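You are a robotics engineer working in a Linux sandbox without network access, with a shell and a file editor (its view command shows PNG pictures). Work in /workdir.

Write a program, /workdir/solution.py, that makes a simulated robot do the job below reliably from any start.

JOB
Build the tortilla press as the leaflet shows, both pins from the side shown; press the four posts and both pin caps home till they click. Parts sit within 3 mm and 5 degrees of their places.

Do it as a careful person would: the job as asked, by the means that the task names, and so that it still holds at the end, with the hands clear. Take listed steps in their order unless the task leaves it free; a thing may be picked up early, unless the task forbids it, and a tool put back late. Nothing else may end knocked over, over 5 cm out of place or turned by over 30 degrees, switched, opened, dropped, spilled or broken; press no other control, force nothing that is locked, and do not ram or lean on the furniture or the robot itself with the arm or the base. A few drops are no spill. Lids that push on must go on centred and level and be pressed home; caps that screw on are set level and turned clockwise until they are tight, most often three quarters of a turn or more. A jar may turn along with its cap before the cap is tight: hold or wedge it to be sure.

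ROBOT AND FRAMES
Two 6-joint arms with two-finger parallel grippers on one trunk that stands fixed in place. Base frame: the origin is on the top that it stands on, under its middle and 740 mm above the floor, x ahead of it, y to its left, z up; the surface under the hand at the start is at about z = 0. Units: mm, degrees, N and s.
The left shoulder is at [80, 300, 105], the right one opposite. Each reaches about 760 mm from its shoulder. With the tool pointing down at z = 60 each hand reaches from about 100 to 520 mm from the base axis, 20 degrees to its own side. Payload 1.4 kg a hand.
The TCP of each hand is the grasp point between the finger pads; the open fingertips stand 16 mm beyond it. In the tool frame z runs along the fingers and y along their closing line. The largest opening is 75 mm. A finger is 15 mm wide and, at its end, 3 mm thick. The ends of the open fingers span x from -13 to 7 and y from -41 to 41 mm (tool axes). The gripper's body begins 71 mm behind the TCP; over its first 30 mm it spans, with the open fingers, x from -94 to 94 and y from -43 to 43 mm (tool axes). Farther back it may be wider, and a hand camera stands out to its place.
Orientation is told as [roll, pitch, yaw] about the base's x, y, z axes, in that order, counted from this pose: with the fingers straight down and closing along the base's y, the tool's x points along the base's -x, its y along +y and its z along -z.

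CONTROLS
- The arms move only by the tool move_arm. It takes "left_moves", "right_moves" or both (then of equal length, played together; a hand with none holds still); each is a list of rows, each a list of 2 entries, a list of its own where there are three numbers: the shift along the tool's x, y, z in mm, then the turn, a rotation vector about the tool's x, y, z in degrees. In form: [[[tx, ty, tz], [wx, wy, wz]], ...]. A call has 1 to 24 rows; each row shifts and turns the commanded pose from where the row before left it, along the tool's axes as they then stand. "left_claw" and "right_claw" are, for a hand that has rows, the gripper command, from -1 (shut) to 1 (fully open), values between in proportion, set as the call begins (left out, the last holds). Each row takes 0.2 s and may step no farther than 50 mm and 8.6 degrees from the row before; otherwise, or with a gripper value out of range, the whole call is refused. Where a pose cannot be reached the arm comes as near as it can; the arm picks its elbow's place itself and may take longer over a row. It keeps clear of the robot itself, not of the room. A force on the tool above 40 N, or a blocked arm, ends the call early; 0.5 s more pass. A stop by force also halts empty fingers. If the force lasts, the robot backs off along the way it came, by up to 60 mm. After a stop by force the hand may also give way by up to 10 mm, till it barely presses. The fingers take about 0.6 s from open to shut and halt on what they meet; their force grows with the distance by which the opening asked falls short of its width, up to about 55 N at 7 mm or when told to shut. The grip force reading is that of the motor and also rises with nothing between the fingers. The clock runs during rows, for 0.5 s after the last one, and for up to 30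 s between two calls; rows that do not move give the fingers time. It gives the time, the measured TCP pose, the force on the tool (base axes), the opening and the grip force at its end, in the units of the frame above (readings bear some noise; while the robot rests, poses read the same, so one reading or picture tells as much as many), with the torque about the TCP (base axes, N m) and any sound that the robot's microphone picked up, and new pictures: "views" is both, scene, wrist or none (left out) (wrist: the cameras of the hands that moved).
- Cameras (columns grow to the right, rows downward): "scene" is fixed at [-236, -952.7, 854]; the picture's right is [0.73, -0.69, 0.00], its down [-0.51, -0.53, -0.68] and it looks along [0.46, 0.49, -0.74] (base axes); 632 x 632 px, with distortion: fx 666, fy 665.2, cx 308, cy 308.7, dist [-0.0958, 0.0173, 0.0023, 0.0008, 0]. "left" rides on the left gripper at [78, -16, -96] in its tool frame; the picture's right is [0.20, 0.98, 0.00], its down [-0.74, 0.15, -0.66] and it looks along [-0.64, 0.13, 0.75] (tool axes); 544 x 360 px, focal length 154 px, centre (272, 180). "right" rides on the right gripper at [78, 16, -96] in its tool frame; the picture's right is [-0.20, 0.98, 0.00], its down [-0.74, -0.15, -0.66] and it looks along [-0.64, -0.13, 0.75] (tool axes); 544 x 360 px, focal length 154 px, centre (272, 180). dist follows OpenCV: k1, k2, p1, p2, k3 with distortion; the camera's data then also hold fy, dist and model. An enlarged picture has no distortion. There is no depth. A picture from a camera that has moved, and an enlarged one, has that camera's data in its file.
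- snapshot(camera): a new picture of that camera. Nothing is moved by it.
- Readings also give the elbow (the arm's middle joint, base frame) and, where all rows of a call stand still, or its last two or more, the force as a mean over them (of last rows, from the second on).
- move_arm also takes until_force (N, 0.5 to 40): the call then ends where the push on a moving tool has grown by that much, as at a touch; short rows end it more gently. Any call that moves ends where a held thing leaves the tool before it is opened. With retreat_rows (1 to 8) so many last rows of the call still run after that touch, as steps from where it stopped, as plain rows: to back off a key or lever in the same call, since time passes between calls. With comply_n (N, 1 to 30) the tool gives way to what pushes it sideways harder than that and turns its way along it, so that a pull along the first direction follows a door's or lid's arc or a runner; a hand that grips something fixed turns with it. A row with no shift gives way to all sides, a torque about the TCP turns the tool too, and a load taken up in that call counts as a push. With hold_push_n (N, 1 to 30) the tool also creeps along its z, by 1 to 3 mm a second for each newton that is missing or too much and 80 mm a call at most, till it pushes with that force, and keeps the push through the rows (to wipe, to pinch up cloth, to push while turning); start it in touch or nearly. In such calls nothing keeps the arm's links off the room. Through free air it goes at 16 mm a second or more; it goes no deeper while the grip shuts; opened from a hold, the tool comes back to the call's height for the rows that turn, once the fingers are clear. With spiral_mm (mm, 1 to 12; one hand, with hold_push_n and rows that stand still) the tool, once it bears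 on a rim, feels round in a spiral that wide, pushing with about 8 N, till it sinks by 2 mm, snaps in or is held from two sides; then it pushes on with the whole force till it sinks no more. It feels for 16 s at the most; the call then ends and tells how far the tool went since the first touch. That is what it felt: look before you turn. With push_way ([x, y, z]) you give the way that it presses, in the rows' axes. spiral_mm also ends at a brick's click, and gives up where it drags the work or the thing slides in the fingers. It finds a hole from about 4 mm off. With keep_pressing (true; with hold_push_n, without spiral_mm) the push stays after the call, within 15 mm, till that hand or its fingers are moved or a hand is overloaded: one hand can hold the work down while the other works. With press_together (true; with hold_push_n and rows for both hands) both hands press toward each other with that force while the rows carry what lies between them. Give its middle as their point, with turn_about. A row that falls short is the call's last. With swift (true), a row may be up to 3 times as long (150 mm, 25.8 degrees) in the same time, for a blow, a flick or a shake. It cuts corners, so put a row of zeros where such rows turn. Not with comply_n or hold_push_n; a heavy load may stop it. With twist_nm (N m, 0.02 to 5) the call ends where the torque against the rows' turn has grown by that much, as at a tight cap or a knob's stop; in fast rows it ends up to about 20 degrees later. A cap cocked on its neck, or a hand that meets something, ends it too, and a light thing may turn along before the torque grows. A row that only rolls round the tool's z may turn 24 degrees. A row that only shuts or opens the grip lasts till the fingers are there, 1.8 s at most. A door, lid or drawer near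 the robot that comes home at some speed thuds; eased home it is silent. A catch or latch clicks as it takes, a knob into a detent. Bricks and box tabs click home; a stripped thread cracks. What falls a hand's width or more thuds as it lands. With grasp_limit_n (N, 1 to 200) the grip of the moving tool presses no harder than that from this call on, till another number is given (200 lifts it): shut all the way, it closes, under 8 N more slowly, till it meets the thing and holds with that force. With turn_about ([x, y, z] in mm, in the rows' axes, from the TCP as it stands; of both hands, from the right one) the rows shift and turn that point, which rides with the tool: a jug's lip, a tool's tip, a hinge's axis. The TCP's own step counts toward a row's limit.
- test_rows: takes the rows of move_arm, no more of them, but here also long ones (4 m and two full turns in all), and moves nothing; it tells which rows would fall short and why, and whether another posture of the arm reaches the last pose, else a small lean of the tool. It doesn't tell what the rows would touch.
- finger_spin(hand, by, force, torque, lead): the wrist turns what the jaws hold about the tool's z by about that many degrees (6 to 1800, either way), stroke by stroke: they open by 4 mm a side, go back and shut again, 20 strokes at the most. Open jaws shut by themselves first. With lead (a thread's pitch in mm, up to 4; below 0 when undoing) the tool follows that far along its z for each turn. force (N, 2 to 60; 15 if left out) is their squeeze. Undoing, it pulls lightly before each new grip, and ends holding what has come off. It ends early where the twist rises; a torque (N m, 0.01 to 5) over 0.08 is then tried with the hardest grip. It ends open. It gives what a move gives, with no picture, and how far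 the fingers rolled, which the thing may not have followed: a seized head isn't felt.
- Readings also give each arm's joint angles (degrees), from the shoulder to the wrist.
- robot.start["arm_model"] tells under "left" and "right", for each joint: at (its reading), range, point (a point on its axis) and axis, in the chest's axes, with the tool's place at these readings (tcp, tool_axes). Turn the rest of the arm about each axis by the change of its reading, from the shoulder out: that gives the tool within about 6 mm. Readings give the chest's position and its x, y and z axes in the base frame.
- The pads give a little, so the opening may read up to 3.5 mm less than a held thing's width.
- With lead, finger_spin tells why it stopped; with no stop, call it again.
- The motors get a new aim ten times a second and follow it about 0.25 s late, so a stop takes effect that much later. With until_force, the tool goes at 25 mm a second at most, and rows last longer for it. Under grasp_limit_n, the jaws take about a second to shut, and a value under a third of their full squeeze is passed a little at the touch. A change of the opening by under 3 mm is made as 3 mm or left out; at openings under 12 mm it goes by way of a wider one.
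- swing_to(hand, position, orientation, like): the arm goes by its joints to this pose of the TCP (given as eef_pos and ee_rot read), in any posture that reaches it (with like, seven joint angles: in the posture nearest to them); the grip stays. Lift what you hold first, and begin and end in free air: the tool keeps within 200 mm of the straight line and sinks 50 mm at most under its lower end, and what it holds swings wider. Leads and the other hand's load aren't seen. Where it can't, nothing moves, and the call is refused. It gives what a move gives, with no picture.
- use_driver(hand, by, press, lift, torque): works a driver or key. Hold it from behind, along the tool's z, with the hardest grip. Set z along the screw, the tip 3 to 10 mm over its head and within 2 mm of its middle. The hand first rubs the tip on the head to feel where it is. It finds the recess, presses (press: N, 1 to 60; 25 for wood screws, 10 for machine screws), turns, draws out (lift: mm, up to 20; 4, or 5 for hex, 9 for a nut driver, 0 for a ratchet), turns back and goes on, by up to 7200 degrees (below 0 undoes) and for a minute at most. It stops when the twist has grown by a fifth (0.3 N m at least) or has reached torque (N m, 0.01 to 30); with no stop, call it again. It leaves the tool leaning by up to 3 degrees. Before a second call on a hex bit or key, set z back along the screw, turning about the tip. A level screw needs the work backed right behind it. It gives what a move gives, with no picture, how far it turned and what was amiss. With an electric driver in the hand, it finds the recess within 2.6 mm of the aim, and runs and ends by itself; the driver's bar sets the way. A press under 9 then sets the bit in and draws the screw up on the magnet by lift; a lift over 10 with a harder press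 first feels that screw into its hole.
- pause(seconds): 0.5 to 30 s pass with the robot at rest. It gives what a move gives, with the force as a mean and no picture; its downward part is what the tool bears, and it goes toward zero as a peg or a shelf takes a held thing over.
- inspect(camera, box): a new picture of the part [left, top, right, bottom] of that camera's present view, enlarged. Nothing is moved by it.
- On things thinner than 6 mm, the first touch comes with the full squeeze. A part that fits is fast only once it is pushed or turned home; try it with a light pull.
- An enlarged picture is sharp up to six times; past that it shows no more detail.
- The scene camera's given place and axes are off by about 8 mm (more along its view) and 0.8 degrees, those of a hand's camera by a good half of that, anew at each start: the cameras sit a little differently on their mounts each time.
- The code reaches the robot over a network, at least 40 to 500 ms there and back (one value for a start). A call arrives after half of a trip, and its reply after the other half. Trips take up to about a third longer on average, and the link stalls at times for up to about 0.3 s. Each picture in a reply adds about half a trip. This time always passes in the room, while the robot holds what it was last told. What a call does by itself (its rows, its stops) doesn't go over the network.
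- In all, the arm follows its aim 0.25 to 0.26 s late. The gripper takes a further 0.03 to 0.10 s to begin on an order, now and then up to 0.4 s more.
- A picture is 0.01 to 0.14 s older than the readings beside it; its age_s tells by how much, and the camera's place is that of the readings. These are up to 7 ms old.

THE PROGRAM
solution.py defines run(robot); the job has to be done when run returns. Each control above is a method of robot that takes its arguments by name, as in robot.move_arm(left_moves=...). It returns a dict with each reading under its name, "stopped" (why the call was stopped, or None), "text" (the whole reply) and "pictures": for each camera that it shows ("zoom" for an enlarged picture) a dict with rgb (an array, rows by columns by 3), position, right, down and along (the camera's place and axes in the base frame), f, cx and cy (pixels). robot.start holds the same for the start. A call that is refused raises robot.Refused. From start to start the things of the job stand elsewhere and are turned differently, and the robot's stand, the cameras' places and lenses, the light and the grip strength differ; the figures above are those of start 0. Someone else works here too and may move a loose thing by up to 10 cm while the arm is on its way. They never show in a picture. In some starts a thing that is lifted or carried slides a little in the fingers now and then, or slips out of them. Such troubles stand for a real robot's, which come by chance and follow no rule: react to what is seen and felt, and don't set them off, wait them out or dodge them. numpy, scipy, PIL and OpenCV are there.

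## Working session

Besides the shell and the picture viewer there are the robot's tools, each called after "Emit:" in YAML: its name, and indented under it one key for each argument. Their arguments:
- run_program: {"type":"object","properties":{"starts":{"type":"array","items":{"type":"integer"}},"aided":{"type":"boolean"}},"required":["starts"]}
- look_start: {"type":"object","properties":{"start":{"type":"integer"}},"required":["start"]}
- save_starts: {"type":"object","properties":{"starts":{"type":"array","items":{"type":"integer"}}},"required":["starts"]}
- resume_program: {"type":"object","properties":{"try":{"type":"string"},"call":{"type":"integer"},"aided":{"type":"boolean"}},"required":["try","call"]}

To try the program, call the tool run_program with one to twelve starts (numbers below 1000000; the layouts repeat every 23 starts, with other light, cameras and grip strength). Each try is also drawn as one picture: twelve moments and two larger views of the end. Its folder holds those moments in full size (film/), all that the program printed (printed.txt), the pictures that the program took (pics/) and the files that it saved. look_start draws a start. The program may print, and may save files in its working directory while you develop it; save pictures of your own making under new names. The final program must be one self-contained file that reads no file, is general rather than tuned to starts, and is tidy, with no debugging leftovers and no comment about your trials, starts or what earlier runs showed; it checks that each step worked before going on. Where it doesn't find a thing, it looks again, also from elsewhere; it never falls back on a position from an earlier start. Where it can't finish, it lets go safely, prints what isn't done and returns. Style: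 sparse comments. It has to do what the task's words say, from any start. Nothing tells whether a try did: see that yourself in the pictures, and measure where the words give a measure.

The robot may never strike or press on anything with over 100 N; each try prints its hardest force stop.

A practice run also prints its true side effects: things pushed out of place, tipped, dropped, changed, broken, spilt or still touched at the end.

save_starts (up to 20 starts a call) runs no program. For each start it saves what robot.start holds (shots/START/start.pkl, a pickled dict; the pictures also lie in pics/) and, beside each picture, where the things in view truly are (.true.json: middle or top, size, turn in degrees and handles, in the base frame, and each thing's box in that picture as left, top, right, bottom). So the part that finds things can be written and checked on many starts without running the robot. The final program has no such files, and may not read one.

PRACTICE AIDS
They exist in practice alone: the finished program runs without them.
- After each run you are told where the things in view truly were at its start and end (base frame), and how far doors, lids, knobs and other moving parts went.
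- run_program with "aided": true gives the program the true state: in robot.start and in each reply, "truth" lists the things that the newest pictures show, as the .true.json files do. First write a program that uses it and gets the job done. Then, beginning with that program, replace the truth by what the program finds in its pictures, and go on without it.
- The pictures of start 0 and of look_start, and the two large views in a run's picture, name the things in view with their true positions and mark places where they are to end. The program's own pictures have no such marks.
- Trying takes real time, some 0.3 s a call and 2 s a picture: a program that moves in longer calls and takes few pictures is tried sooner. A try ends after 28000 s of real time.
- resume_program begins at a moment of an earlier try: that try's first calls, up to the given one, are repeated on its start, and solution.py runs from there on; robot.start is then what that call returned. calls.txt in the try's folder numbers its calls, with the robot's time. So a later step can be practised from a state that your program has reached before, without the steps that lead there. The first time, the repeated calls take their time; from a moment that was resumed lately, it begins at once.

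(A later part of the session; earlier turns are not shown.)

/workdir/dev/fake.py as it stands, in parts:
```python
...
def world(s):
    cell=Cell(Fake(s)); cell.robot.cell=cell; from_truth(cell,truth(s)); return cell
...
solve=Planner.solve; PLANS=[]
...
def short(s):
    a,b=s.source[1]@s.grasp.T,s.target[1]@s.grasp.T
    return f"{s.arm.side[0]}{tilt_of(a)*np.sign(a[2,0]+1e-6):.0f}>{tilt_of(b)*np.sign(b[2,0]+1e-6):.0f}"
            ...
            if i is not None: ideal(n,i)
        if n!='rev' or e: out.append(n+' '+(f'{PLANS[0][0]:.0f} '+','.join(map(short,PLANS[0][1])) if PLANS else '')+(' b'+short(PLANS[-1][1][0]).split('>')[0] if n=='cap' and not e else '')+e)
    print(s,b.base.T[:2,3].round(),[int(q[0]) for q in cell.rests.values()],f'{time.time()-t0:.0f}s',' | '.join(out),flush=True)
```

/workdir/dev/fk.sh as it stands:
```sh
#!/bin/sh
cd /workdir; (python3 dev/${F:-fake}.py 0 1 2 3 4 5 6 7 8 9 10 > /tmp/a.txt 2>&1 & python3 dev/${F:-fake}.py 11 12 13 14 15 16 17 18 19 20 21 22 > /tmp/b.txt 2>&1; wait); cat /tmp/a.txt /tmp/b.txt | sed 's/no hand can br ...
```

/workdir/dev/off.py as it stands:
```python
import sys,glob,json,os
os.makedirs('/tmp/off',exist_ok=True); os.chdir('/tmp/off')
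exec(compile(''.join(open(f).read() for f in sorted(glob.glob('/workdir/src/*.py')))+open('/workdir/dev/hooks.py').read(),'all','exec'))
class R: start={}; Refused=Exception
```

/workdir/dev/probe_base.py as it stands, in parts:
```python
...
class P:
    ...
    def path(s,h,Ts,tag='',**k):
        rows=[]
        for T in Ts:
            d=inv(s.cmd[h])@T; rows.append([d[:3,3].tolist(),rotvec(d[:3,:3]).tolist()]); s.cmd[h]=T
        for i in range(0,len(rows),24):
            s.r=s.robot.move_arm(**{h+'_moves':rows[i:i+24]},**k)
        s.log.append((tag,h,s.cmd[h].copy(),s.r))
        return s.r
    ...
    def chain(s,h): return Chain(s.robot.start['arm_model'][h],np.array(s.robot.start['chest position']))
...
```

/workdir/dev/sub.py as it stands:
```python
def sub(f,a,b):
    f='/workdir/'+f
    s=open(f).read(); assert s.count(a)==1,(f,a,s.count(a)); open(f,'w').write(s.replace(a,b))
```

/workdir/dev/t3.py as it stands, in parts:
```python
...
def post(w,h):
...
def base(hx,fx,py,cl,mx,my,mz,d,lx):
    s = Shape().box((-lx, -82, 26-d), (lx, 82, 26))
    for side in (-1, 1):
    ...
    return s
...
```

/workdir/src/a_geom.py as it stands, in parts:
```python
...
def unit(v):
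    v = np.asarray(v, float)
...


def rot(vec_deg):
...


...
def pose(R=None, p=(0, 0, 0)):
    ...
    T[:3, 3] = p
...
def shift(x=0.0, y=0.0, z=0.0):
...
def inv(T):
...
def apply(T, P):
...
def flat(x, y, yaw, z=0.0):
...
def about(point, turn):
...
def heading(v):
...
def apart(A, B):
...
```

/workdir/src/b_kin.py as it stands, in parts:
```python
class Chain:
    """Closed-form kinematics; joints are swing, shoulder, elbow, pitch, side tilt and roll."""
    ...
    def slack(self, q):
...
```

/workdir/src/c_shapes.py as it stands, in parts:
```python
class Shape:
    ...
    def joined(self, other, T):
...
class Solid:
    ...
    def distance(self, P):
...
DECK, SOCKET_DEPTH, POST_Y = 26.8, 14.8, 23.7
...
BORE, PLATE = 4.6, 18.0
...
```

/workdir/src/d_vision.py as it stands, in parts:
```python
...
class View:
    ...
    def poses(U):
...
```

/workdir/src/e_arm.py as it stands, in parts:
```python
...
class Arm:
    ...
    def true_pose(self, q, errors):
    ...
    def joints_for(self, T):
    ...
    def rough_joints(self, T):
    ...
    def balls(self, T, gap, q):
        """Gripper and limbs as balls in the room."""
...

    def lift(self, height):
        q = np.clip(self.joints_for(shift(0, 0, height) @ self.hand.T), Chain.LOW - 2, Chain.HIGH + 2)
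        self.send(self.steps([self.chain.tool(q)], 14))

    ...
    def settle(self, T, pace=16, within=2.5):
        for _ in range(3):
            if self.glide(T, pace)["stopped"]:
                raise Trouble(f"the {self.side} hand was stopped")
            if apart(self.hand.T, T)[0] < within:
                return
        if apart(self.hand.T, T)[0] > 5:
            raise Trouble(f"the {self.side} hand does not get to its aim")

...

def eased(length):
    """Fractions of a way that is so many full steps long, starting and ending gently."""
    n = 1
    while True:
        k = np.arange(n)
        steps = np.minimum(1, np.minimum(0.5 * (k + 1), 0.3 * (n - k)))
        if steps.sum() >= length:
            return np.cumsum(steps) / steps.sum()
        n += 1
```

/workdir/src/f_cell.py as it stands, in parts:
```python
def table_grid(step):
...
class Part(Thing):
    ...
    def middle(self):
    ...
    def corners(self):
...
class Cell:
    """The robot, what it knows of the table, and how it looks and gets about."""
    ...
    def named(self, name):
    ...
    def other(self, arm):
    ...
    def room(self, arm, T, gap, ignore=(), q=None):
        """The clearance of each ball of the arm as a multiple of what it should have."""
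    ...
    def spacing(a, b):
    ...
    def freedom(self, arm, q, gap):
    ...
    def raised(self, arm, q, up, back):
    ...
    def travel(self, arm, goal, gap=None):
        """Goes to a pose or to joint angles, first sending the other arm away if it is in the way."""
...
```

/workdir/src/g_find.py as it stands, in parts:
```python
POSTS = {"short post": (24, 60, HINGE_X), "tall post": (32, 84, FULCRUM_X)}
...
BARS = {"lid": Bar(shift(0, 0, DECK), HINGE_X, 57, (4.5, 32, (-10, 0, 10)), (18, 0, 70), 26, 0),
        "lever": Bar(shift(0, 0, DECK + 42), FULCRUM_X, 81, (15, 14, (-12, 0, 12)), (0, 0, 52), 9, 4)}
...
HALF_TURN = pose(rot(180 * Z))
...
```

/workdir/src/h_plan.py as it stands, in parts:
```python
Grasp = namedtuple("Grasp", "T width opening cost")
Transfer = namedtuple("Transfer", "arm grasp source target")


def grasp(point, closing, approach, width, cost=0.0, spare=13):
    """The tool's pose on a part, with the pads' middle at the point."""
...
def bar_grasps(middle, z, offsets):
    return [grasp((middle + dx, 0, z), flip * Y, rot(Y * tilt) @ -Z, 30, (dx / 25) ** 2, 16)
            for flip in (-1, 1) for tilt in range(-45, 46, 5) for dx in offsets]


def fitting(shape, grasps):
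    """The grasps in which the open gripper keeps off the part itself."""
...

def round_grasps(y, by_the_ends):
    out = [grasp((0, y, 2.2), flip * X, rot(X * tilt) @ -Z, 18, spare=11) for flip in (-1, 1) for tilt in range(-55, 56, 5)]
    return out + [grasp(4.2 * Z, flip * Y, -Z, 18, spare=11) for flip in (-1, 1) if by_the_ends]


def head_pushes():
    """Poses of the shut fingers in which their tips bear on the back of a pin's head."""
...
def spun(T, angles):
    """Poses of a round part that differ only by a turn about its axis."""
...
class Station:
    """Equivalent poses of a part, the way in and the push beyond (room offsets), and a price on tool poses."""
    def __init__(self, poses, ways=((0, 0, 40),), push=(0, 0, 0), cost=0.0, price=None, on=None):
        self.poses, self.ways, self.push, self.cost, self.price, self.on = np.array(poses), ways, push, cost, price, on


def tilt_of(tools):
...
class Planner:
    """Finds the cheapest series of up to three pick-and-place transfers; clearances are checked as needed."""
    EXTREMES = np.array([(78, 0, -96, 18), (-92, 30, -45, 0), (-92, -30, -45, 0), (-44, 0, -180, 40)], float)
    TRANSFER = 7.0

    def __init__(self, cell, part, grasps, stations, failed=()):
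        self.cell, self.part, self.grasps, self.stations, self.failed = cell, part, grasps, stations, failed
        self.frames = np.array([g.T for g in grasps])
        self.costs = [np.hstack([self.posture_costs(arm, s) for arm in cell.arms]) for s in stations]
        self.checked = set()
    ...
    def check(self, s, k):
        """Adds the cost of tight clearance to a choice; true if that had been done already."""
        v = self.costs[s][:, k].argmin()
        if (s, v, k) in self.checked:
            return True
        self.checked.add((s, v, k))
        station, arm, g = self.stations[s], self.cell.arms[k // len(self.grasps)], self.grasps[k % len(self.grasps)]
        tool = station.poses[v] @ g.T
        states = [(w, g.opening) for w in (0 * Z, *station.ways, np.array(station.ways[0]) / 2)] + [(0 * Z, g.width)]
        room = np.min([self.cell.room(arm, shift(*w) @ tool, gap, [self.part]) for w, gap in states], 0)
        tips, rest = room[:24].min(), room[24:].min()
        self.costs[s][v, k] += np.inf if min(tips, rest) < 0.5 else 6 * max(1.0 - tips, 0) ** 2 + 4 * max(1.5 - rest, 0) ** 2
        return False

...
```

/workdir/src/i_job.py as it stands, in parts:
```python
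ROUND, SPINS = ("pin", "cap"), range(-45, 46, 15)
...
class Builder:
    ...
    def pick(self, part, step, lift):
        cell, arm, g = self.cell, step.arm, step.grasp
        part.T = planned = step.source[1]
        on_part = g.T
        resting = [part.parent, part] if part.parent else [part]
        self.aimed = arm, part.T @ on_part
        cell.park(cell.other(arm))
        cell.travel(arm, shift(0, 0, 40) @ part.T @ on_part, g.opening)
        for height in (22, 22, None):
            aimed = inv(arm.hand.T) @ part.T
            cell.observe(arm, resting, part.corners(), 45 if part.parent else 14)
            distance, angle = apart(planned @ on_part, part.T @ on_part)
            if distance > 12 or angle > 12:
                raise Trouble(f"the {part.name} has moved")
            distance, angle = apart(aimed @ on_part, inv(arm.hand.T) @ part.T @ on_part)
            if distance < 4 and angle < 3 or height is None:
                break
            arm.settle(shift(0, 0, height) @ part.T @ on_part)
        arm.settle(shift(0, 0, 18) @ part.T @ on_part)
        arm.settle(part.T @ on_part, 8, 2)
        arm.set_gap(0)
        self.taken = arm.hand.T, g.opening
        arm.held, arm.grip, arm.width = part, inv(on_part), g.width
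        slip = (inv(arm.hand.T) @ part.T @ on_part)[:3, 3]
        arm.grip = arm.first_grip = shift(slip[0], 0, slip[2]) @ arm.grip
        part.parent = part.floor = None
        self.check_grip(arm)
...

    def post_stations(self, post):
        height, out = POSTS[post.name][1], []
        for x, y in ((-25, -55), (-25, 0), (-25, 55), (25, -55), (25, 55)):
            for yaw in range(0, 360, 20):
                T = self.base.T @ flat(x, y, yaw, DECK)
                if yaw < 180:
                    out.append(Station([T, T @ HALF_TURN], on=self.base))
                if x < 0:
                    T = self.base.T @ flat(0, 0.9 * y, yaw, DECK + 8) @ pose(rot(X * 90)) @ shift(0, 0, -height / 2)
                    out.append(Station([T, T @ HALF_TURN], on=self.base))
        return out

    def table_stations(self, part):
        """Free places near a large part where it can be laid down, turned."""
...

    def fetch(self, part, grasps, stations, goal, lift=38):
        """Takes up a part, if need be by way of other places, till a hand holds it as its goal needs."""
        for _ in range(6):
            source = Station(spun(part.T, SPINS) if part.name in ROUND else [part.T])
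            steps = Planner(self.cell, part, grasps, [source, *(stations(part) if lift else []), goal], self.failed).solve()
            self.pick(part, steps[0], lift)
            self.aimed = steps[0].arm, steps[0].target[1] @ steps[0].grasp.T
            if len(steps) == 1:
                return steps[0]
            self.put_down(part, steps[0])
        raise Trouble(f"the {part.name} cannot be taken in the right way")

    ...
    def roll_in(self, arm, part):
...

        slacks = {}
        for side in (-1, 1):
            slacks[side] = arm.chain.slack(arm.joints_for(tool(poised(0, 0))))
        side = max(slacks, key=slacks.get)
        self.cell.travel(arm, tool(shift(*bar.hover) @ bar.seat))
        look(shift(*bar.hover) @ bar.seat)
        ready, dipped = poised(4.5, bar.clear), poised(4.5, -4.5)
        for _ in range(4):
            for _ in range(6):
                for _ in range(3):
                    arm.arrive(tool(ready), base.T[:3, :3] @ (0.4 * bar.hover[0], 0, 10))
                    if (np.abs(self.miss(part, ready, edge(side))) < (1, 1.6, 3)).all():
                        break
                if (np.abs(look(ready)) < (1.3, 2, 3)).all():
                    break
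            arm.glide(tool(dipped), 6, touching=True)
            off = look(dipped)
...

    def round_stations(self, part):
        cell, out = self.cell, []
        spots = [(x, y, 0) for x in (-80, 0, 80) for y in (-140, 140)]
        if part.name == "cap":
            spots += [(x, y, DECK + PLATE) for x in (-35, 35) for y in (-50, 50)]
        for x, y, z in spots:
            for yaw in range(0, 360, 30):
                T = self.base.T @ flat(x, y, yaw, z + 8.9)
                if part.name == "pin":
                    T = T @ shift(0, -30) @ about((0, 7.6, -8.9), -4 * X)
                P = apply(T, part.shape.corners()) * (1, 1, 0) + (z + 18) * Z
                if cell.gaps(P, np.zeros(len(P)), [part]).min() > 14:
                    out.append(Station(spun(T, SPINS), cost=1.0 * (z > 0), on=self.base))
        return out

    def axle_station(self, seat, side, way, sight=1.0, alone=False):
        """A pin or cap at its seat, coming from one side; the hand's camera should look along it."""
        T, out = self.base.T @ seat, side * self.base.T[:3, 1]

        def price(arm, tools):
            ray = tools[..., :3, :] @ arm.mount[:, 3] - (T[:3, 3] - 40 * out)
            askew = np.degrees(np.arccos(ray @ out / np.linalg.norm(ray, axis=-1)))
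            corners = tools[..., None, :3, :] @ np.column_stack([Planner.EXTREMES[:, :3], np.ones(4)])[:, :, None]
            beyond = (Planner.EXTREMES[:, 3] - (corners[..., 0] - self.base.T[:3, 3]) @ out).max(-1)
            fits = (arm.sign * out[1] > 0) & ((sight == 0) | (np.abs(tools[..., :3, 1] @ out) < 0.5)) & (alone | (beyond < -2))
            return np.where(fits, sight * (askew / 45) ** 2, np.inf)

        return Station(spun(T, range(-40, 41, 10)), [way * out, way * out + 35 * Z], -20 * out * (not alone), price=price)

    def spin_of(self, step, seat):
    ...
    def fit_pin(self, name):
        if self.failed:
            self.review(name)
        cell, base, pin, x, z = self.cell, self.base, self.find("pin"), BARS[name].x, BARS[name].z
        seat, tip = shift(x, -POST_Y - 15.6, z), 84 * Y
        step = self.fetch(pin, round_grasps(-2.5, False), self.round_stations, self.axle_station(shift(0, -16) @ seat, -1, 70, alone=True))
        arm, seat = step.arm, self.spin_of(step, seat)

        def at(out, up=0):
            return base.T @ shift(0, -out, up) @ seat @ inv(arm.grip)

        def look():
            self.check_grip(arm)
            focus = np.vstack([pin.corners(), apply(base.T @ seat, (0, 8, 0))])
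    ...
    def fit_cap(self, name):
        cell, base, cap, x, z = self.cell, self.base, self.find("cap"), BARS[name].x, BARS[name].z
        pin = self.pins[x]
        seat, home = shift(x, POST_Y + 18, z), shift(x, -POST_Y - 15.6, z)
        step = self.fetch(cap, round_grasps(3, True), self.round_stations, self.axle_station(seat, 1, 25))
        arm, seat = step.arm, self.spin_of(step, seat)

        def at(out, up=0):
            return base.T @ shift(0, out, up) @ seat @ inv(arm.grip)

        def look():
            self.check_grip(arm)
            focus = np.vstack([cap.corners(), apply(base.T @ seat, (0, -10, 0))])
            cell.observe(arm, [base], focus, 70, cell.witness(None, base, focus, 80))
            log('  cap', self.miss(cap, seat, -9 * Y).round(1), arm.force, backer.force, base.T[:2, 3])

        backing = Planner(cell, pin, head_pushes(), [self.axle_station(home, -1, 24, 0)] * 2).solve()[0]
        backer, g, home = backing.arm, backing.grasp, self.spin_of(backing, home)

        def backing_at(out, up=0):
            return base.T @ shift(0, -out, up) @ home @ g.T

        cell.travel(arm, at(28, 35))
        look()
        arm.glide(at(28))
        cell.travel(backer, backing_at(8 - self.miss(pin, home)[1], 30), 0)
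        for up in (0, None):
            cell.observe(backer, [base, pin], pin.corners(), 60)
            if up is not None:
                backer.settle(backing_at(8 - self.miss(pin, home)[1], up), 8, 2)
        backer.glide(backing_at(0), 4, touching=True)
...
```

```bash
cd /workdir; cat > dev/q1.py <<'E'
import sys
A=sys.argv[1:]; sys.argv=sys.argv[:1]
exec(open('/workdir/dev/fake.py').read().split("if __name__")[0])
for s in map(int,A):
    cell=world(s); b=Builder(cell); b.base=cell.named('base')[0]
    for n,(w,h,x) in POSTS.items():
        for side,p in zip((1,-1),cell.named(n)): cell.things.remove(p); b.base.shape=b.base.shape.joined(p.shape,shift(x,side*POST_Y,12))
    cell.named('lid')[0].T=b.base.T@BARS['lid'].seat
    seat=shift(100,POST_Y+18,57); st=b.axle_station(seat,1,25); arm=cell.arms[0]
    print(s,'seat',(b.base.T@seat)[:3,3].round(), 'dist',np.linalg.norm((b.base.T@seat)[:2,3]-arm.chain.foot[:2]).round())
    res=[]
    for flip in (-1,1):
     for (y,z,sp) in ((3,2.2,11),(3,2.2,7),(4.5,3.5,7)):
      for tilt in range(-95,-39,5):
        g=grasp((0,y,z),flip*X,rot(X*tilt)@-Z,18,spare=sp)
        for a,T in zip(range(-110,41,5),spun(b.base.T@seat,range(-110,41,5))):
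            tool=T@g.T; qs=[arm.rough_joints(shift(*w)@tool) for w in (np.array(st.push)/2,0*Z,*st.ways)]
            sl=min(arm.chain.slack(q) for q in qs)
            if sl>3:
                r=np.min([cell.room(arm,shift(*w)@tool,g.opening,cell.named('cap')) for w in (0*Z,st.ways[0])],0)
                res.append((min(r[:24].min()*1.3,r[24:].min()),f"flip {flip} y{y} sp{sp} tilt {tilt} spin {a} tooltilt {tilt_of(tool):.0f} slack {sl:.0f} q {qs[1].round()} r{r[:24].min():.1f},{r[24:].min():.1f}@{r.argmin()}"))
    for r in sorted(res,reverse=True)[:14]: print(r[1])
E
python3 dev/q1.py 0 6 12; grep -h -i -A3 leaflet shots/6/pics/*.true.json shots/12/pics/*.true.json | head -20; ls shots | wc -l
```

```text
0 seat [ 387. -324.   57.] dist 704.0
flip 1 y3 sp7 tilt -50 spin -35 tooltilt 58 slack 9 q [-65.  63.  43.  16.   2.  41.] r1.1,1.3@21
flip 1 y4.5 sp7 tilt -50 spin -40 tooltilt 61 slack 19 q [-66.  60.  50.  10.   6.  44.] r1.3,1.2@37
flip 1 y4.5 sp7 tilt -50 spin -35 tooltilt 58 slack 11 q [-65.  62.  44.  16.   3.  41.] r0.8,1.4@21
flip 1 y4.5 sp7 tilt -45 spin -45 tooltilt 60 slack 11 q [-68.  63.  44.  13.  13.  47.] r1.6,0.9@37
flip 1 y3 sp7 tilt -50 spin -40 tooltilt 61 slack 17 q [-66.  61.  49.  10.   6.  44.] r1.7,0.8@37
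flip 1 y3 sp7 tilt -75 spin 35 tooltilt 78 slack 3 q [-51.  73.  38.  -4. -44. -24.] r2.3,0.8@233
flip 1 y3 sp11 tilt -75 spin 35 tooltilt 78 slack 3 q [-51.  73.  38.  -4. -44. -24.] r2.3,0.8@233
flip 1 y4.5 sp7 tilt -55 spin -25 tooltilt 59 slack 11 q [-62.  62.  44.  16.  -8.  34.] r1.3,0.7@233
flip 1 y4.5 sp7 tilt -50 spin -45 tooltilt 63 slack 24 q [-67.  59.  55.   4.   9.  48.] r1.8,0.7@37
flip 1 y4.5 sp7 tilt -75 spin 35 tooltilt 78 slack 5 q [-51.  72.  39.  -4. -45. -24.] r3.1,0.7@233
flip 1 y4.5 sp7 tilt -80 spin 40 tooltilt 82 slack 18 q [-51.  70.  48. -18. -43. -33.] r3.3,0.6@233
flip 1 y3 sp7 tilt -55 spin -25 tooltilt 59 slack 9 q [-62.  63.  42.  17.  -8.  34.] r1.0,0.6@233
flip 1 y3 sp11 tilt -55 spin -25 tooltilt 59 slack 9 q [-62.  63.  42.  17.  -8.  34.] r0.6,0.6@21
flip 1 y4.5 sp7 tilt -55 spin -30 tooltilt 60 slack 18 q [-63.  60.  49.  11.  -5.  38.] r1.0,0.6@233
6 seat [ 459. -290.   57.] dist 712.0
flip 1 y4.5 sp7 tilt -45 spin -40 tooltilt 57 slack 3 q [-58.  65.  38.  19.  -1.  50.] r1.1,1.3@21
flip 1 y3 sp7 tilt -50 spin -35 tooltilt 58 slack 5 q [-56.  65.  39.  18.  -8.  48.] r1.1,1.3@21
flip 1 y4.5 sp7 tilt -50 spin -40 tooltilt 61 slack 18 q [-57.  61.  49.  10.  -6.  51.] r1.3,1.2@37
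flip 1 y4.5 sp7 tilt -60 spin -35 tooltilt 66 slack 27 q [-54.  59.  56.   1. -18.  47.] r1.0,1.2@21
flip 1 y4.5 sp7 tilt -60 spin -30 tooltilt 64 slack 20 q [-53.  61.  50.   7. -20.  44.] r0.9,1.2@21
flip 1 y3 sp7 tilt -60 spin -25 tooltilt 63 slack 10 q [-52.  64.  42.  13. -23.  41.] r0.9,1.1@21
flip 1 y4.5 sp7 tilt -65 spin -15 tooltilt 66 slack 3 q [-50.  67.  37.  14. -32.  33.] r1.3,1.1@233
flip 1 y3 sp7 tilt -60 spin -30 tooltilt 64 slack 19 q [-53.  61.  49.   7. -20.  44.] r0.8,1.2@21
flip 1 y4.5 sp7 tilt -60 spin -25 tooltilt 63 slack 12 q [-52.  63.  43.  13. -23.  41.] r1.3,1.1@233
flip 1 y4.5 sp7 tilt -65 spin -25 tooltilt 67 slack 21 q [-51.  61.  51.   3. -27.  39.] r1.2,1.1@233
flip 1 y4.5 sp7 tilt -50 spin -35 tooltilt 58 slack 7 q [-56.  64.  40.  18.  -9.  48.] r0.8,1.3@21
flip 1 y3 sp7 tilt -65 spin -20 tooltilt 67 slack 13 q [-51.  64.  44.   9. -29.  36.] r0.9,1.0@9
flip 1 y4.5 sp7 tilt -65 spin -30 tooltilt 69 slack 27 q [-52.  59.  56.  -2. -25.  43.] r0.7,1.0@21
flip 1 y3 sp7 tilt -65 spin -25 tooltilt 67 slack 20 q [-51.  62.  50.   4. -27.  39.] r0.7,0.9@21
12 seat [ 440. -288.   57.] dist 700.0
flip 1 y4.5 sp7 tilt -45 spin -40 tooltilt 57 slack 15 q [-60.  61.  47.  15.   3.  48.] r1.1,1.4@21
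flip 1 y4.5 sp7 tilt -50 spin -30 tooltilt 56 slack 9 q [-57.  62.  42.  20.  -8.  43.] r1.2,1.4@21
flip 1 y3 sp7 tilt -50 spin -35 tooltilt 58 slack 18 q [-58.  60.  49.  14.  -5.  46.] r1.1,1.3@21
flip 1 y4.5 sp7 tilt -50 spin -40 tooltilt 61 slack 26 q [-59.  57.  56.   7.  -2.  49.] r1.3,1.2@37
flip 1 y4.5 sp7 tilt -40 spin -45 tooltilt 57 slack 10 q [-62.  63.  43.  17.  11.  50.] r1.3,1.2@37
flip 1 y3 sp7 tilt -45 spin -40 tooltilt 57 slack 14 q [-60.  61.  46.  16.   3.  48.] r1.6,1.1@37
flip 1 y4.5 sp7 tilt -50 spin -35 tooltilt 58 slack 19 q [-58.  59.  50.  13.  -5.  46.] r0.8,1.4@21
flip 1 y4.5 sp7 tilt -45 spin -45 tooltilt 60 slack 23 q [-61.  59.  53.   8.   6.  51.] r1.6,0.9@37
flip 1 y3 sp7 tilt -40 spin -45 tooltilt 57 slack 8 q [-62.  64.  42.  18.  11.  50.] r1.3,0.8@37
flip 1 y3 sp7 tilt -50 spin -30 tooltilt 56 slack 7 q [-57.  63.  41.  21.  -8.  42.] r0.6,1.4@21
flip 1 y3 sp7 tilt -50 spin -40 tooltilt 61 slack 25 q [-59.  58.  55.   7.  -2.  49.] r1.7,0.8@37
flip 1 y4.5 sp7 tilt -55 spin -25 tooltilt 59 slack 14 q [-55.  61.  45.  17. -15.  39.] r1.3,0.7@233
flip 1 y4.5 sp7 tilt -50 spin -45 tooltilt 63 slack 32 q [-60.  56.  61.   0.   1.  52.] r1.8,0.7@37
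flip 1 y4.5 sp7 tilt -40 spin -50 tooltilt 61 slack 20 q [-63.  61.  50.   9.  14.  54.] r1.3,0.7@37
23
```

```bash
cd /workdir; cat > dev/q2.py <<'E'
import sys
A=sys.argv[1:]; sys.argv=sys.argv[:1]
exec(open('/workdir/dev/fake.py').read().split("if __name__")[0])
for s in map(int,A):
    cell=world(s); b=Builder(cell); b.base=cell.named('base')[0]
    for n,(w,h,x) in POSTS.items():
        for side,p in zip((1,-1),cell.named(n)): cell.things.remove(p); b.base.shape=b.base.shape.joined(p.shape,shift(x,side*POST_Y,12))
    part=cell.named('lid')[0]; bar=BARS['lid']; base=b.base
    for t in cell.things: print(t.name,t.middle().round(),heading(t.T[:3,0]).round())
    goal = Station([base.T @ bar.seat], [(0, 0, 40), base.T[:3, :3] @ bar.hover], price=lambda arm, tools: (tilt_of(tools) / 30) ** 2)
    G=fitting(part.shape, bar_grasps(*bar.hold)); st=b.table_stations(part)
    P=Planner(cell,part,G,[Station([part.T]),*st,goal])
    for i,S in enumerate(P.stations):
        for k in range(2*len(G)):
            if np.isfinite(P.costs[i][:,k].min()): P.check(i,k)
        f=np.isfinite(P.costs[i].min(0)); n=len(G)
        print(i,S.poses[0][:3,3].round(),heading(S.poses[0][:3,0]).round(),[int(f[j*n//2:(j+1)*n//2].sum()) for j in range(4)])
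E
python3 dev/q2.py 1
```

```text
base [345. -28.  48.] -2.0
lid [233. 165.  21.] 177.0
lever [350. 296.  24.] 178.0
pin [ 200. -365.   22.] 11.0
pin [ 253. -354.   22.] 11.0
cap [ 297. -305.   17.] 11.0
cap [ 309. -364.   17.] 11.0
jar [320. 395.  40.] 0.0
board [ 252. -350.   10.] 11.0
rack [ 255. -195.   10.] 0.0
jar [210. 395.  40.] 0.0
leaflet [580. -73. 132.] 2.0
0 [246. 164.   0.] 177.0 [41, 1, 6, 13]
1 [246. 164.   0.] 0.0 [3, 45, 20, 12]
2 [246. 164.   0.] 180.0 [41, 2, 7, 15]
3 [316. 164.   0.] 0.0 [0, 39, 16, 9]
4 [316. 164.   0.] 180.0 [36, 1, 6, 13]
5 [345. -28.  27.] -2.0 [0, 8, 0, 12]
```

View /workdir/shots/1/pics/000_scene.png

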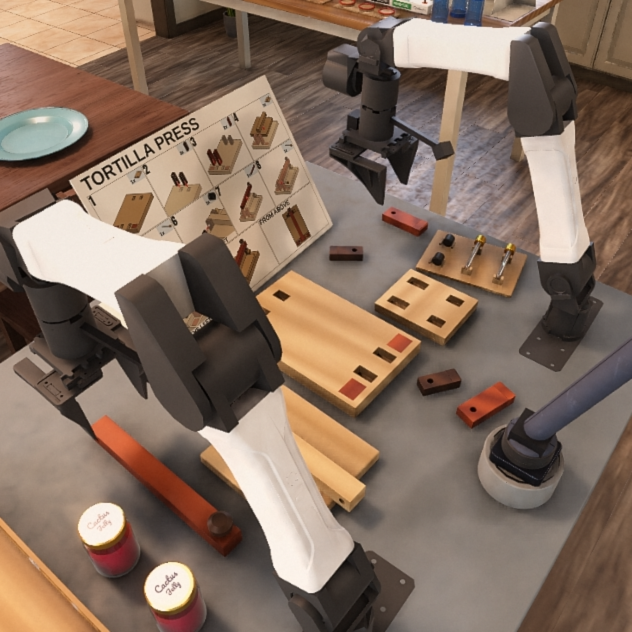

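```bash
cd /workdir; cat dev/sub.py; cat > /tmp/e1.py <<'E'
import sys; sys.path.insert(0,'/workdir/dev')
from sub import sub
H,J,C,E='src/h_plan.py','src/i_job.py','src/f_cell.py','src/e_arm.py'
sub(H,'''def round_grasps(y, by_the_ends):
    out = [grasp((0, y, 2.2), flip * X, rot(X * tilt) @ -Z, 18, spare=11) for flip in (-1, 1) for tilt in range(-55, 56, 5)]
    return out + [grasp(4.2 * Z, flip * Y, -Z, 18, spare=11) for flip in (-1, 1) if by_the_ends]
''','''def pin_grasps():
    return [grasp((0, -2.5, 2.2), flip * X, rot(X * tilt) @ -Z, 18, spare=11) for flip in (-1, 1) for tilt in range(-55, 56, 5)]


def cap_grasps():
    out = []
    for flip in (-1, 1):
        out += [grasp((0, 3, 2.2), flip * X, rot(X * tilt) @ -Z, 18, spare=11) for tilt in range(-55, 56, 5)]
        out += [grasp((0, 4.5, 3.5), flip * X, rot(X * tilt) @ -Z, 18, 0.5, 11) for tilt in range(-65, -39, 5)]
        out += [grasp((0, -4.5, 3.5), flip * X, rot(X * tilt) @ -Z, 18, 0.5, 11) for tilt in range(40, 66, 5)]
        out += [grasp(4.2 * Z, flip * Y, rot(Y * tilt) @ -Z, 18, abs(tilt) / 40, 11) for tilt in (-20, 0, 20)]
    return out
''')
sub(H,'''    """Finds the cheapest series of up to three pick-and-place transfers; clearances are checked as needed."""''',
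'''    """Finds the cheapest series of up to four pick-and-place transfers; clearances are checked as needed."""''')
sub(H,'''        states = [(w, g.opening) for w in (0 * Z, *station.ways, np.array(station.ways[0]) / 2)] + [(0 * Z, g.width)]
''','''        opening = min(g.opening, g.width + LOOSE) if station is self.stations[-1] else g.opening
        states = [(w, opening) for w in (0 * Z, *station.ways, np.array(station.ways[0]) / 2)] + [(0 * Z, g.width)]
''')
sub(H,'''        self.costs[s][v, k] += np.inf if min(tips, rest) < 0.5 else 6 * max(1.0 - tips, 0) ** 2 + 4 * max(1.5 - rest, 0) ** 2
''','''        cost = 6 * max(1.0 - tips, 0) ** 2 + 4 * max(1.5 - rest, 0) ** 2 + 20 * (min(tips, rest) < 0.5)
        self.costs[s][v, k] += cost if min(tips, rest) > 0.1 else np.inf
''')
sub(H,'''            for _ in range(3):
                taking''','''            for _ in range(4):
                taking''')
sub(H,'''Transfer = namedtuple("Transfer", "arm grasp source target")
''','''Transfer = namedtuple("Transfer", "arm grasp source target")
LOOSE = 7
''')
sub(E,'''    def lift(self, height):
        q = np.clip(self.joints_for(shift(0, 0, height) @ self.hand.T), Chain.LOW - 2, Chain.HIGH + 2)
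''','''    def lift(self, height):
        q = np.clip(self.joints_for(backed(self.hand.T, height)), Chain.LOW - 2, Chain.HIGH + 2)
''')
sub(E,'''def eased(length):''','''def backed(tool, height):
    """The tool's pose moved as straight up as it can be without its fingers closing in on what is between them."""
    return shift(*height * unit(Z - tool[:3, 1] * np.clip(tool[2, 1], -0.8, 0.8))) @ tool


def eased(length):''')
sub(J,'''        cell.travel(arm, shift(0, 0, 40) @ part.T @ on_part, g.opening)''','''        cell.travel(arm, backed(part.T @ on_part, 40), g.opening)''')
sub(J,'''            arm.settle(shift(0, 0, height) @ part.T @ on_part)
        arm.settle(shift(0, 0, 18) @ part.T @ on_part)''','''            arm.settle(backed(part.T @ on_part, height))
        arm.settle(backed(part.T @ on_part, 18))''')
a=open(J).read(); i=a.index('    def post_stations'); j=a.index('    def fetch')
sub(J,a[i:j],'''    def vacant(self, part, poses, margin):
        """Which of the poses leave room all round the part, on whatever it would lie."""
        P = np.vstack([part.shape.corners(), part.shape.edges[::25, :3]]) @ poses[:, :3, :3].transpose(0, 2, 1) + poses[:, None, :3, 3]
        floor, room = P[..., 2].min(), np.full(P.shape[:2], np.inf)
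        P[..., 2] = floor + 5
        for thing in [t for t in self.cell.things if t is not part] + [self.cell.stand]:
            for solid in thing.shape.solids:
                if apply(thing.T, solid.corners)[:, 2].max() > floor + 3:
                    room = np.minimum(room, solid.distance(apply(inv(thing.T), P)))
        return room.min(1) > margin

    def post_stations(self, post):
        width, height, _ = POSTS[post.name]
        standing = [flat(x, y, yaw, DECK) for x, y in ((-25, -55), (-25, 0), (-25, 55), (25, -55), (25, 55)) for yaw in range(0, 180, 20)]
        lying = [flat(0, y, yaw, DECK + z) @ pose(rot(turn)) @ shift(0, 0, -height / 2) for y in (-50, 0, 50)
                 for z, turn, step in ((8, 90 * X, 20), (width / 2, 90 * Y, 30)) for yaw in range(0, 360, step)]
        poses = self.base.T @ np.array(standing + lying)
        return [Station([T, T @ HALF_TURN], on=self.base) for T in poses[self.vacant(post, poses, 10)]]

    def table_stations(self, part):
        """Free places among the known things where a large part can be laid down, turned."""
        known = ConvexHull(np.vstack([t.corners()[:, :2] for t in self.cell.things])).equations
        grid, out = table_grid(15), []
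        grid = grid[((grid[:, :2] @ known[:, :2].T + known[:, 2]).max(1) < -40) & (np.linalg.norm(grid - part.T[:3, 3], axis=1) < 260)]
        for yaw in range(0, 360, 30):
            poses = np.array([flat(x, y, yaw) for x, y, _ in sorted(grid, key=lambda p: np.linalg.norm(p - part.T[:3, 3]))])
            for margin in (18, 8):
                poses_left = poses[self.vacant(part, poses, margin)]
                while len(poses_left):
                    T = poses_left[0]
                    out.append(Station([T], cost=apart(T, part.T)[0] / 150 + (margin < 18)))
                    poses_left = poses_left[np.linalg.norm(poses_left[:, :3, 3] - T[:3, 3], axis=1) > 70]
        return out

''')
sub(J,'''        for _ in range(6):
            source =''','''        for _ in range(7):
            source =''')
a=open(J).read(); i=a.index('    def round_stations'); j=a.index('    def axle_station')
sub(J,a[i:j],'''    def round_stations(self, part):
        out = []
        rest = shift(0, -30) @ about((0, 7.6, -8.9), -4 * X) if part.name == "pin" else np.eye(4)
        levels = {0: [(x, y) for x in (-80, 0, 80) for y in (-140, 140)]}
        if part.name == "cap":
            levels[DECK + PLATE] = [(x, y) for x in (-35, 35) for y in (-50, 50)]
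        for z, spots in levels.items():
            poses = self.base.T @ np.array([flat(x, y, yaw, z + 8.9) @ rest for x, y in spots for yaw in range(0, 360, 30)])
            out += [Station(spun(T, SPINS), cost=1.0 * (z > 0), on=self.base) for T in poses[self.vacant(part, poses, 14)]]
        return out

''')
sub(J,'round_grasps(-2.5, False)','pin_grasps()')
sub(J,'round_grasps(3, True)','cap_grasps()')
sub(J,'''[way * out, way * out + 35 * Z], -20 * out * (not alone)''','''[way * out, way * out + 35 * Z], -12 * out * (not alone)''')
sub(J,'range(-40, 41, 10)','range(-45, 46, 5)')
E
python3 /tmp/e1.py; time sh dev/fk.sh | cut -c1-260
```

```text
def sub(f,a,b):
    f='/workdir/'+f
    s=open(f).read(); assert s.count(a)==1,(f,a,s.count(a)); open(f,'w').write(s.replace(a,b))
0 [ 289. -369.] [55, -115] 17s lid 7 r-5>-5 | pin 14 r-16>-7 | cap 21 r-15>0,l-45>-60 br-14 | lever 7 r-5>-5 | pin 14 r-16>-5 | cap 18 r-30>0,l-45>-52!!the right hand finds no free way@<module>,fit_cap,travel
1 [345. -28.] [130, -55] 21s lid 16 l0>0,r-20>-20 | pin 9 r15>5 | cap 16 r0>-15,l-40>-40 br11 | lever 16 l0>0,l-20>-20 | pin 11 r16>5 | cap 16 r0>-15,l-40>-40 br10
2 [ 346. -217.] [55, -55] 16s lid 7 r-5>-5 | pin 12 r21>16 | cap 16 r0>0,l-40>-46 br11 | lever 8 r-15>-15 | pin 12 r21>18 | cap 16 r0>0,l-40>-40 br-11
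3 [345.  71.] [55, -70] 17s lid 14 l0>0,l-10>-10 | pin 8 r-15>-18 | cap 18 r0>-45,l-40>-40 br19 | lever 7 l-10>-10 | pin 8 r-10>-10 | cap 18 r0>-45,l-40>-40 br10
4 [340.  70.] [55, -115] 16s lid 7 l-10>-10 | pin 8 r-15>-18 | cap 17 r0>-30,l-40>-40 br19 | lever 7 l-10>-10 | pin 8 r-10>-10 | cap 17 r0>-30,l-40>-40 br10
5 [359.  68.] [55, -55] 23s lid 15 l0>0,l-10>-10 | pin 8 r-20>-22 | cap 18 r0>-45,l-40>-40 br21 | lever 7 l-15>-15 | pin 8 r-10>-10 | cap 18 r0>-45,l-40>-40 br10
6 [ 358. -328.] [55, -55] 15s lid 7 r-5>-5 | pin 13 r15>10 | cap 20 r-15>0,l-45>-60 br-18 | lever 7 r-5>-5 | pin 13 r15>5 | cap 17 r-15>0,l-40>-46 br-14
7 [357.  23.] [55, -55] 20s lid 15 l0>0,l-15>-15 | pin 8 r-15>-18 | cap 17 r0>-30,l-40>-40 br-18 | lever 8 l-15>-15 | pin 8 r-15>-15 | cap 17 r0>-30,l-40>-40 br10
8 [ 318. -221.] [55, -55] 15s lid 7 r-5>-5 | pin 12 r21>16 | cap 16 r0>0,l-40>-46 br-11 | lever 8 r-20>-20 | pin 12 r21>21 | cap 16 r0>0,l-40>-40 br-14
9 [343. -10.] [55, -55] 18s lid 11 l-15>-15 | pin 8 r15>5 | cap 16 r0>-15,l-40>-40 br-14 | lever 8 l-20>-20 | pin 9 r15>0 | cap 16 r0>-15,l-40>-40 br10
10 [340.  70.] [55, -55] 18s lid 7 l-10>-10 | pin 8 r-15>-18 | cap 18 r0>-30,l-40>-40 br19 | lever 7 l-10>-10 | pin 8 r-15>-15 | cap 18 r0>-30,l-40>-40 br10
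11 [340.  70.] [55, -55] 16s lid 7 l-10>-10 | pin 8 r-15>-18 | cap 17 r0>-30,l-40>-40 br19 | lever 7 l-10>-10 | pin 8 r-10>-10 | cap 17 r0>-30,l-40>-40 br10
12 [ 340. -330.] [55, -130] 16s lid 7 r-5>-5 | pin 15 r-18>-11 | cap 19 r-30>0,l-45>-57 br-14 | lever 9 r-25>-25 | pin 15 r-18>-10 | cap 18 r-30>0,l-40>-46 br-14
13 [340.  70.] [55, -55] 15s lid 7 l-10>-10 | pin 8 r-15>-18 | cap 17 r0>-30,l-40>-40 br19 | lever 7 l-10>-10 | pin 8 r-10>-10 | cap 17 r0>-30,l-40>-40 br10
14 [297. -17.] [55, -55] 15s lid 8 l-15>-15 | pin 8 r15>5 | cap 16 r0>0,l-40>-40 br10 | lever 15 l-10>-10,l-15>-15 | pin 9 r15>0 | cap 16 r0>0,l-40>-40 br10
15 [ 340. -130.] [55, -55] 17s lid 7 r-10>-10 | pin 11 r25>20 | cap 17 r0>0,l-40>-41 br11 | lever 13 r-35>-35 | pin 11 r25>22 | cap 16 r0>0,l-40>-40 br10
16 [356.  81.] [130, -55] 20s lid 14 l0>0,l-10>-10 | pin 8 r-20>-22 | cap 18 r0>-45,l-40>-40 br21 | lever 7 l-10>-10 | pin 8 r-10>-10 | cap 18 r0>-45,l-40>-40 br10
17 [340.  20.] [55, -70] 14s lid 8 l-15>-15 | pin 8 r-10>-14 | cap 17 r0>-30,l-40>-40 br-14 | lever 8 l-15>-15 | pin 8 r-5>-5 | cap 17 r0>-30,l-40>-40 br10
18 [ 337. -238.] [55, -55] 15s lid 7 r-5>-5 | pin 12 r21>16 | cap 17 r0>0,l-40>-46 br11 | lever 9 r-20>-20 | pin 12 r21>21 | cap 16 r0>0,l-40>-40 br-11
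19 [340. -30.] [55, -55] 15s lid 8 l-20>-20 | pin 8 r15>5 | cap 16 r0>-15,l-40>-40 br11 | lever 10 l-20>-20 | pin 9 r15>0 | cap 16 r0>-15,l-40>-40 br10
20 [ 328. -121.] [55, -55] 15s lid 7 r-10>-10 | pin 10 r16>5 | cap 16 r0>0,l-40>-40 br-11 | lever 10 r-30>-30 | pin 11 r29>27 | cap 16 r0>0,l-40>-40 br10
21 [300.  93.] [130, -55] 23s lid 14 l0>0,l-5>-5 | pin 15 r0>4,l-11>-15 | cap 18 r0>-15,r-40>-40 bl10 | lever 16 l-20>-20,l-5>-5 | pin 15 r0>4,l-11>-16 | cap 19 r0>-30,r-40>-40 bl11
22 [334.  31.] [55, -55] 18s lid 15 l0>0,l-15>-15 | pin 8 r-15>-16 | cap 17 r0>-30,l-40>-40 br-14 | lever 7 l-15>-15 | pin 8 r-10>-10 | cap 17 r0>-30,l-40>-40 br10
real	3m21.215s
user	6m21.162s
sys	0m11.028s
```

```bash
cd /workdir; cat > dev/q3.py <<'E'
import sys
A=sys.argv[1:]
src=open('/workdir/dev/fake.py').read()
exec(src.split("if __name__")[0])
route=Cell.route
def route2(self,arm,goal,gap):
    r=route(self,arm,goal,gap)
    if r is None:
        print('FAIL',arm.side,arm.q.round(),goal.round(),gap,[self.freedom(arm,q,gap) for q in (arm.q,goal)])
        T=arm.true_pose(goal,arm.errors); ro=self.room(arm,T,gap,[arm.held],goal); print(T[:3,3],ro.argmin(),ro.min(),len(ro))
        o=self.other(arm); print('spacing',self.spacing(arm.balls(T,gap,goal),o.balls(o.hand.T,o.gap,o.q)))
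        for up, back in ((0, 0), (30, 0), (65, 15), (60, 110), (110, 60), (120, 200), (190, 130), (200, 300)):
            path = [arm.q] + [self.raised(arm, q, up, back) for q in (arm.q, goal) if up] + [goal]
            Q = np.vstack([np.linspace(a, b, 8)[1:] for a, b in zip(path, path[1:])])
            print(up,back,np.array([self.freedom(arm,q,gap) for q in Q]).round(1))
    return r
Cell.route=route2
exec("if True"+src.split("if __name__=='__main__'")[1])
E
python3 dev/q3.py 0
```

```text
FAIL right [-115.  -18.  105.   70.    0.   -0.] [-59.  -7. 112.  77.  18. -33.] 29.0 [np.float64(-1.6007904959378956), np.float64(-0.9451015234889268)]
[ 184.41 -452.29  123.81] 234 2.9884354510540234 249
spacing -18.902030469778538
0 0 [-1.4 -1.1 -0.9 -0.8 -0.8 -0.9 -0.9]
30 0 [-1.6 -1.5 -1.5 -1.4 -1.4 -1.4 -1.3 -1.1 -1.  -0.8 -0.8 -0.8 -0.9 -1.  -0.9 -0.9 -0.9 -0.9 -0.9 -0.9 -0.9]
65 15 [-1.5 -1.4 -1.3 -1.2 -1.2 -1.1 -1.  -0.8 -0.7 -0.7 -0.8 -0.8 -0.9 -1.  -1.  -1.  -1.  -1.  -1.  -0.9 -0.9]
60 110 [-1.5 -1.4 -1.4 -1.3 -1.2 -1.1 -1.  -0.9 -0.7 -0.7 -0.8 -0.8 -0.9 -1.  -1.  -1.  -1.  -1.  -1.  -0.9 -0.9]
110 60 [-1.4 -1.2 -1.  -0.8 -0.6 -0.5 -0.5 -0.5 -0.6 -0.6 -0.7 -0.8 -0.9 -1.  -1.  -1.  -1.  -1.  -1.  -1.  -0.9]
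120 200 [-1.4 -1.1 -0.9 -0.6 -0.5 -0.5 -0.4 -0.5 -0.5 -0.6 -0.7 -0.8 -0.9 -1.  -1.  -1.  -1.  -1.  -1.  -1.  -0.9]
190 130 [-0.9 -0.5 -0.3 -0.   0.1  0.3  0.4  0.3  0.1 -0.1 -0.3 -0.5 -0.7 -1.  -1.  -1.  -1.1 -1.  -1.  -1.  -0.9]
200 300 [-0.9 -0.5 -0.2  0.   0.2  0.3  0.5  0.3  0.1 -0.1 -0.2 -0.4 -0.7 -0.9 -1.  -1.  -1.  -1.1 -1.  -1.  -0.9]
0 [ 289. -369.] [55, -115] 16s lid 7 r-5>-5 | pin 14 r-16>-7 | cap 21 r-15>0,l-45>-60 br-14 | lever 7 r-5>-5 | pin 14 r-16>-5 | cap 18 r-30>0,l-45>-52!!the right hand finds no free way@<module>,fit_cap,travel
```

```bash
cd /workdir; cat > /tmp/e2.py <<'E'
import sys; sys.path.insert(0,'/workdir/dev')
from sub import sub
H,J,C,E='src/h_plan.py','src/i_job.py','src/f_cell.py','src/e_arm.py'
sub(H,'''        self.poses, self.ways, self.push, self.cost, self.price, self.on = np.array(poses), ways, push, cost, price, on
''','''        self.poses, self.ways, self.push, self.cost, self.price, self.on = np.array(poses), ways, push, cost, price, on
        self.helper = []
''')
sub(H,'''        tips, rest = room[:24].min(), room[24:].min()
''','''        other, own = self.cell.other(arm), arm.balls(tool, opening, arm.rough_joints(tool))
        company = [other.balls(other.true_pose(q, other.errors), 40, q) for q in (self.cell.rests[other], *station.helper)]
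        tips, rest = room[:24].min(), min(room[24:].min(), *(self.cell.spacing(own, balls) / 16 for balls in company))
''')
a=open(J).read()
sub(J,'''        step = self.fetch(cap, cap_grasps(), self.round_stations, self.axle_station(seat, 1, 25))
        arm, seat = step.arm, self.spin_of(step, seat)
''','''        backing = Planner(cell, pin, head_pushes(), [self.axle_station(home, -1, 24, 0)] * 2).solve()[0]
        backer, g, home = backing.arm, backing.grasp, self.spin_of(backing, home)
        goal = self.axle_station(seat, 1, 25)
        goal.helper.append(backer.joints_for(base.T @ home @ g.T))
        step = self.fetch(cap, cap_grasps(), self.round_stations, goal)
        arm, seat = step.arm, self.spin_of(step, seat)
''')
sub(J,'''        backing = Planner(cell, pin, head_pushes(), [self.axle_station(home, -1, 24, 0)] * 2).solve()[0]
        backer, g, home = backing.arm, backing.grasp, self.spin_of(backing, home)

        def backing_at''','''        def backing_at''')
sub('dev/fake.py',"short(PLANS[-1][1][0])","short(B[1][0])")
sub('dev/fake.py',"        if n!='rev' or e:","        B=PLANS.pop(0) if n=='cap' and PLANS else None\n        if n!='rev' or e:")
E
python3 /tmp/e2.py; python3 dev/fake.py 0 & python3 dev/fake.py 12 21; wait
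```

```text
0 [ 289. -369.] [55, -115] 19s lid 7 r-5>-5 | pin 14 r-16>-7 | cap 21 r-15>0,l-45>-60 br-14 | lever 7 r-5>-5 | pin 14 r-16>-5 | cap 21 r-30>0,l-55>-55 br-18
12 [ 340. -330.] [55, -130] 19s lid 7 r-5>-5 | pin 15 r-18>-11 | cap 19 r-30>0,l-45>-57 br-14 | lever 9 r-25>-25 | pin 15 r-18>-10 | cap 18 r-30>0,l-40>-44 br-14
21 [300.  93.] [130, -55] 26s lid 14 l0>0,l-5>-5 | pin 15 r0>4,l-11>-15 | cap 18 r0>-15,r-40>-40 bl10 | lever 16 l-20>-20,l-5>-5 | pin 15 r0>4,l-11>-16 | cap 19 r0>-30,r-40>-40 bl11
```

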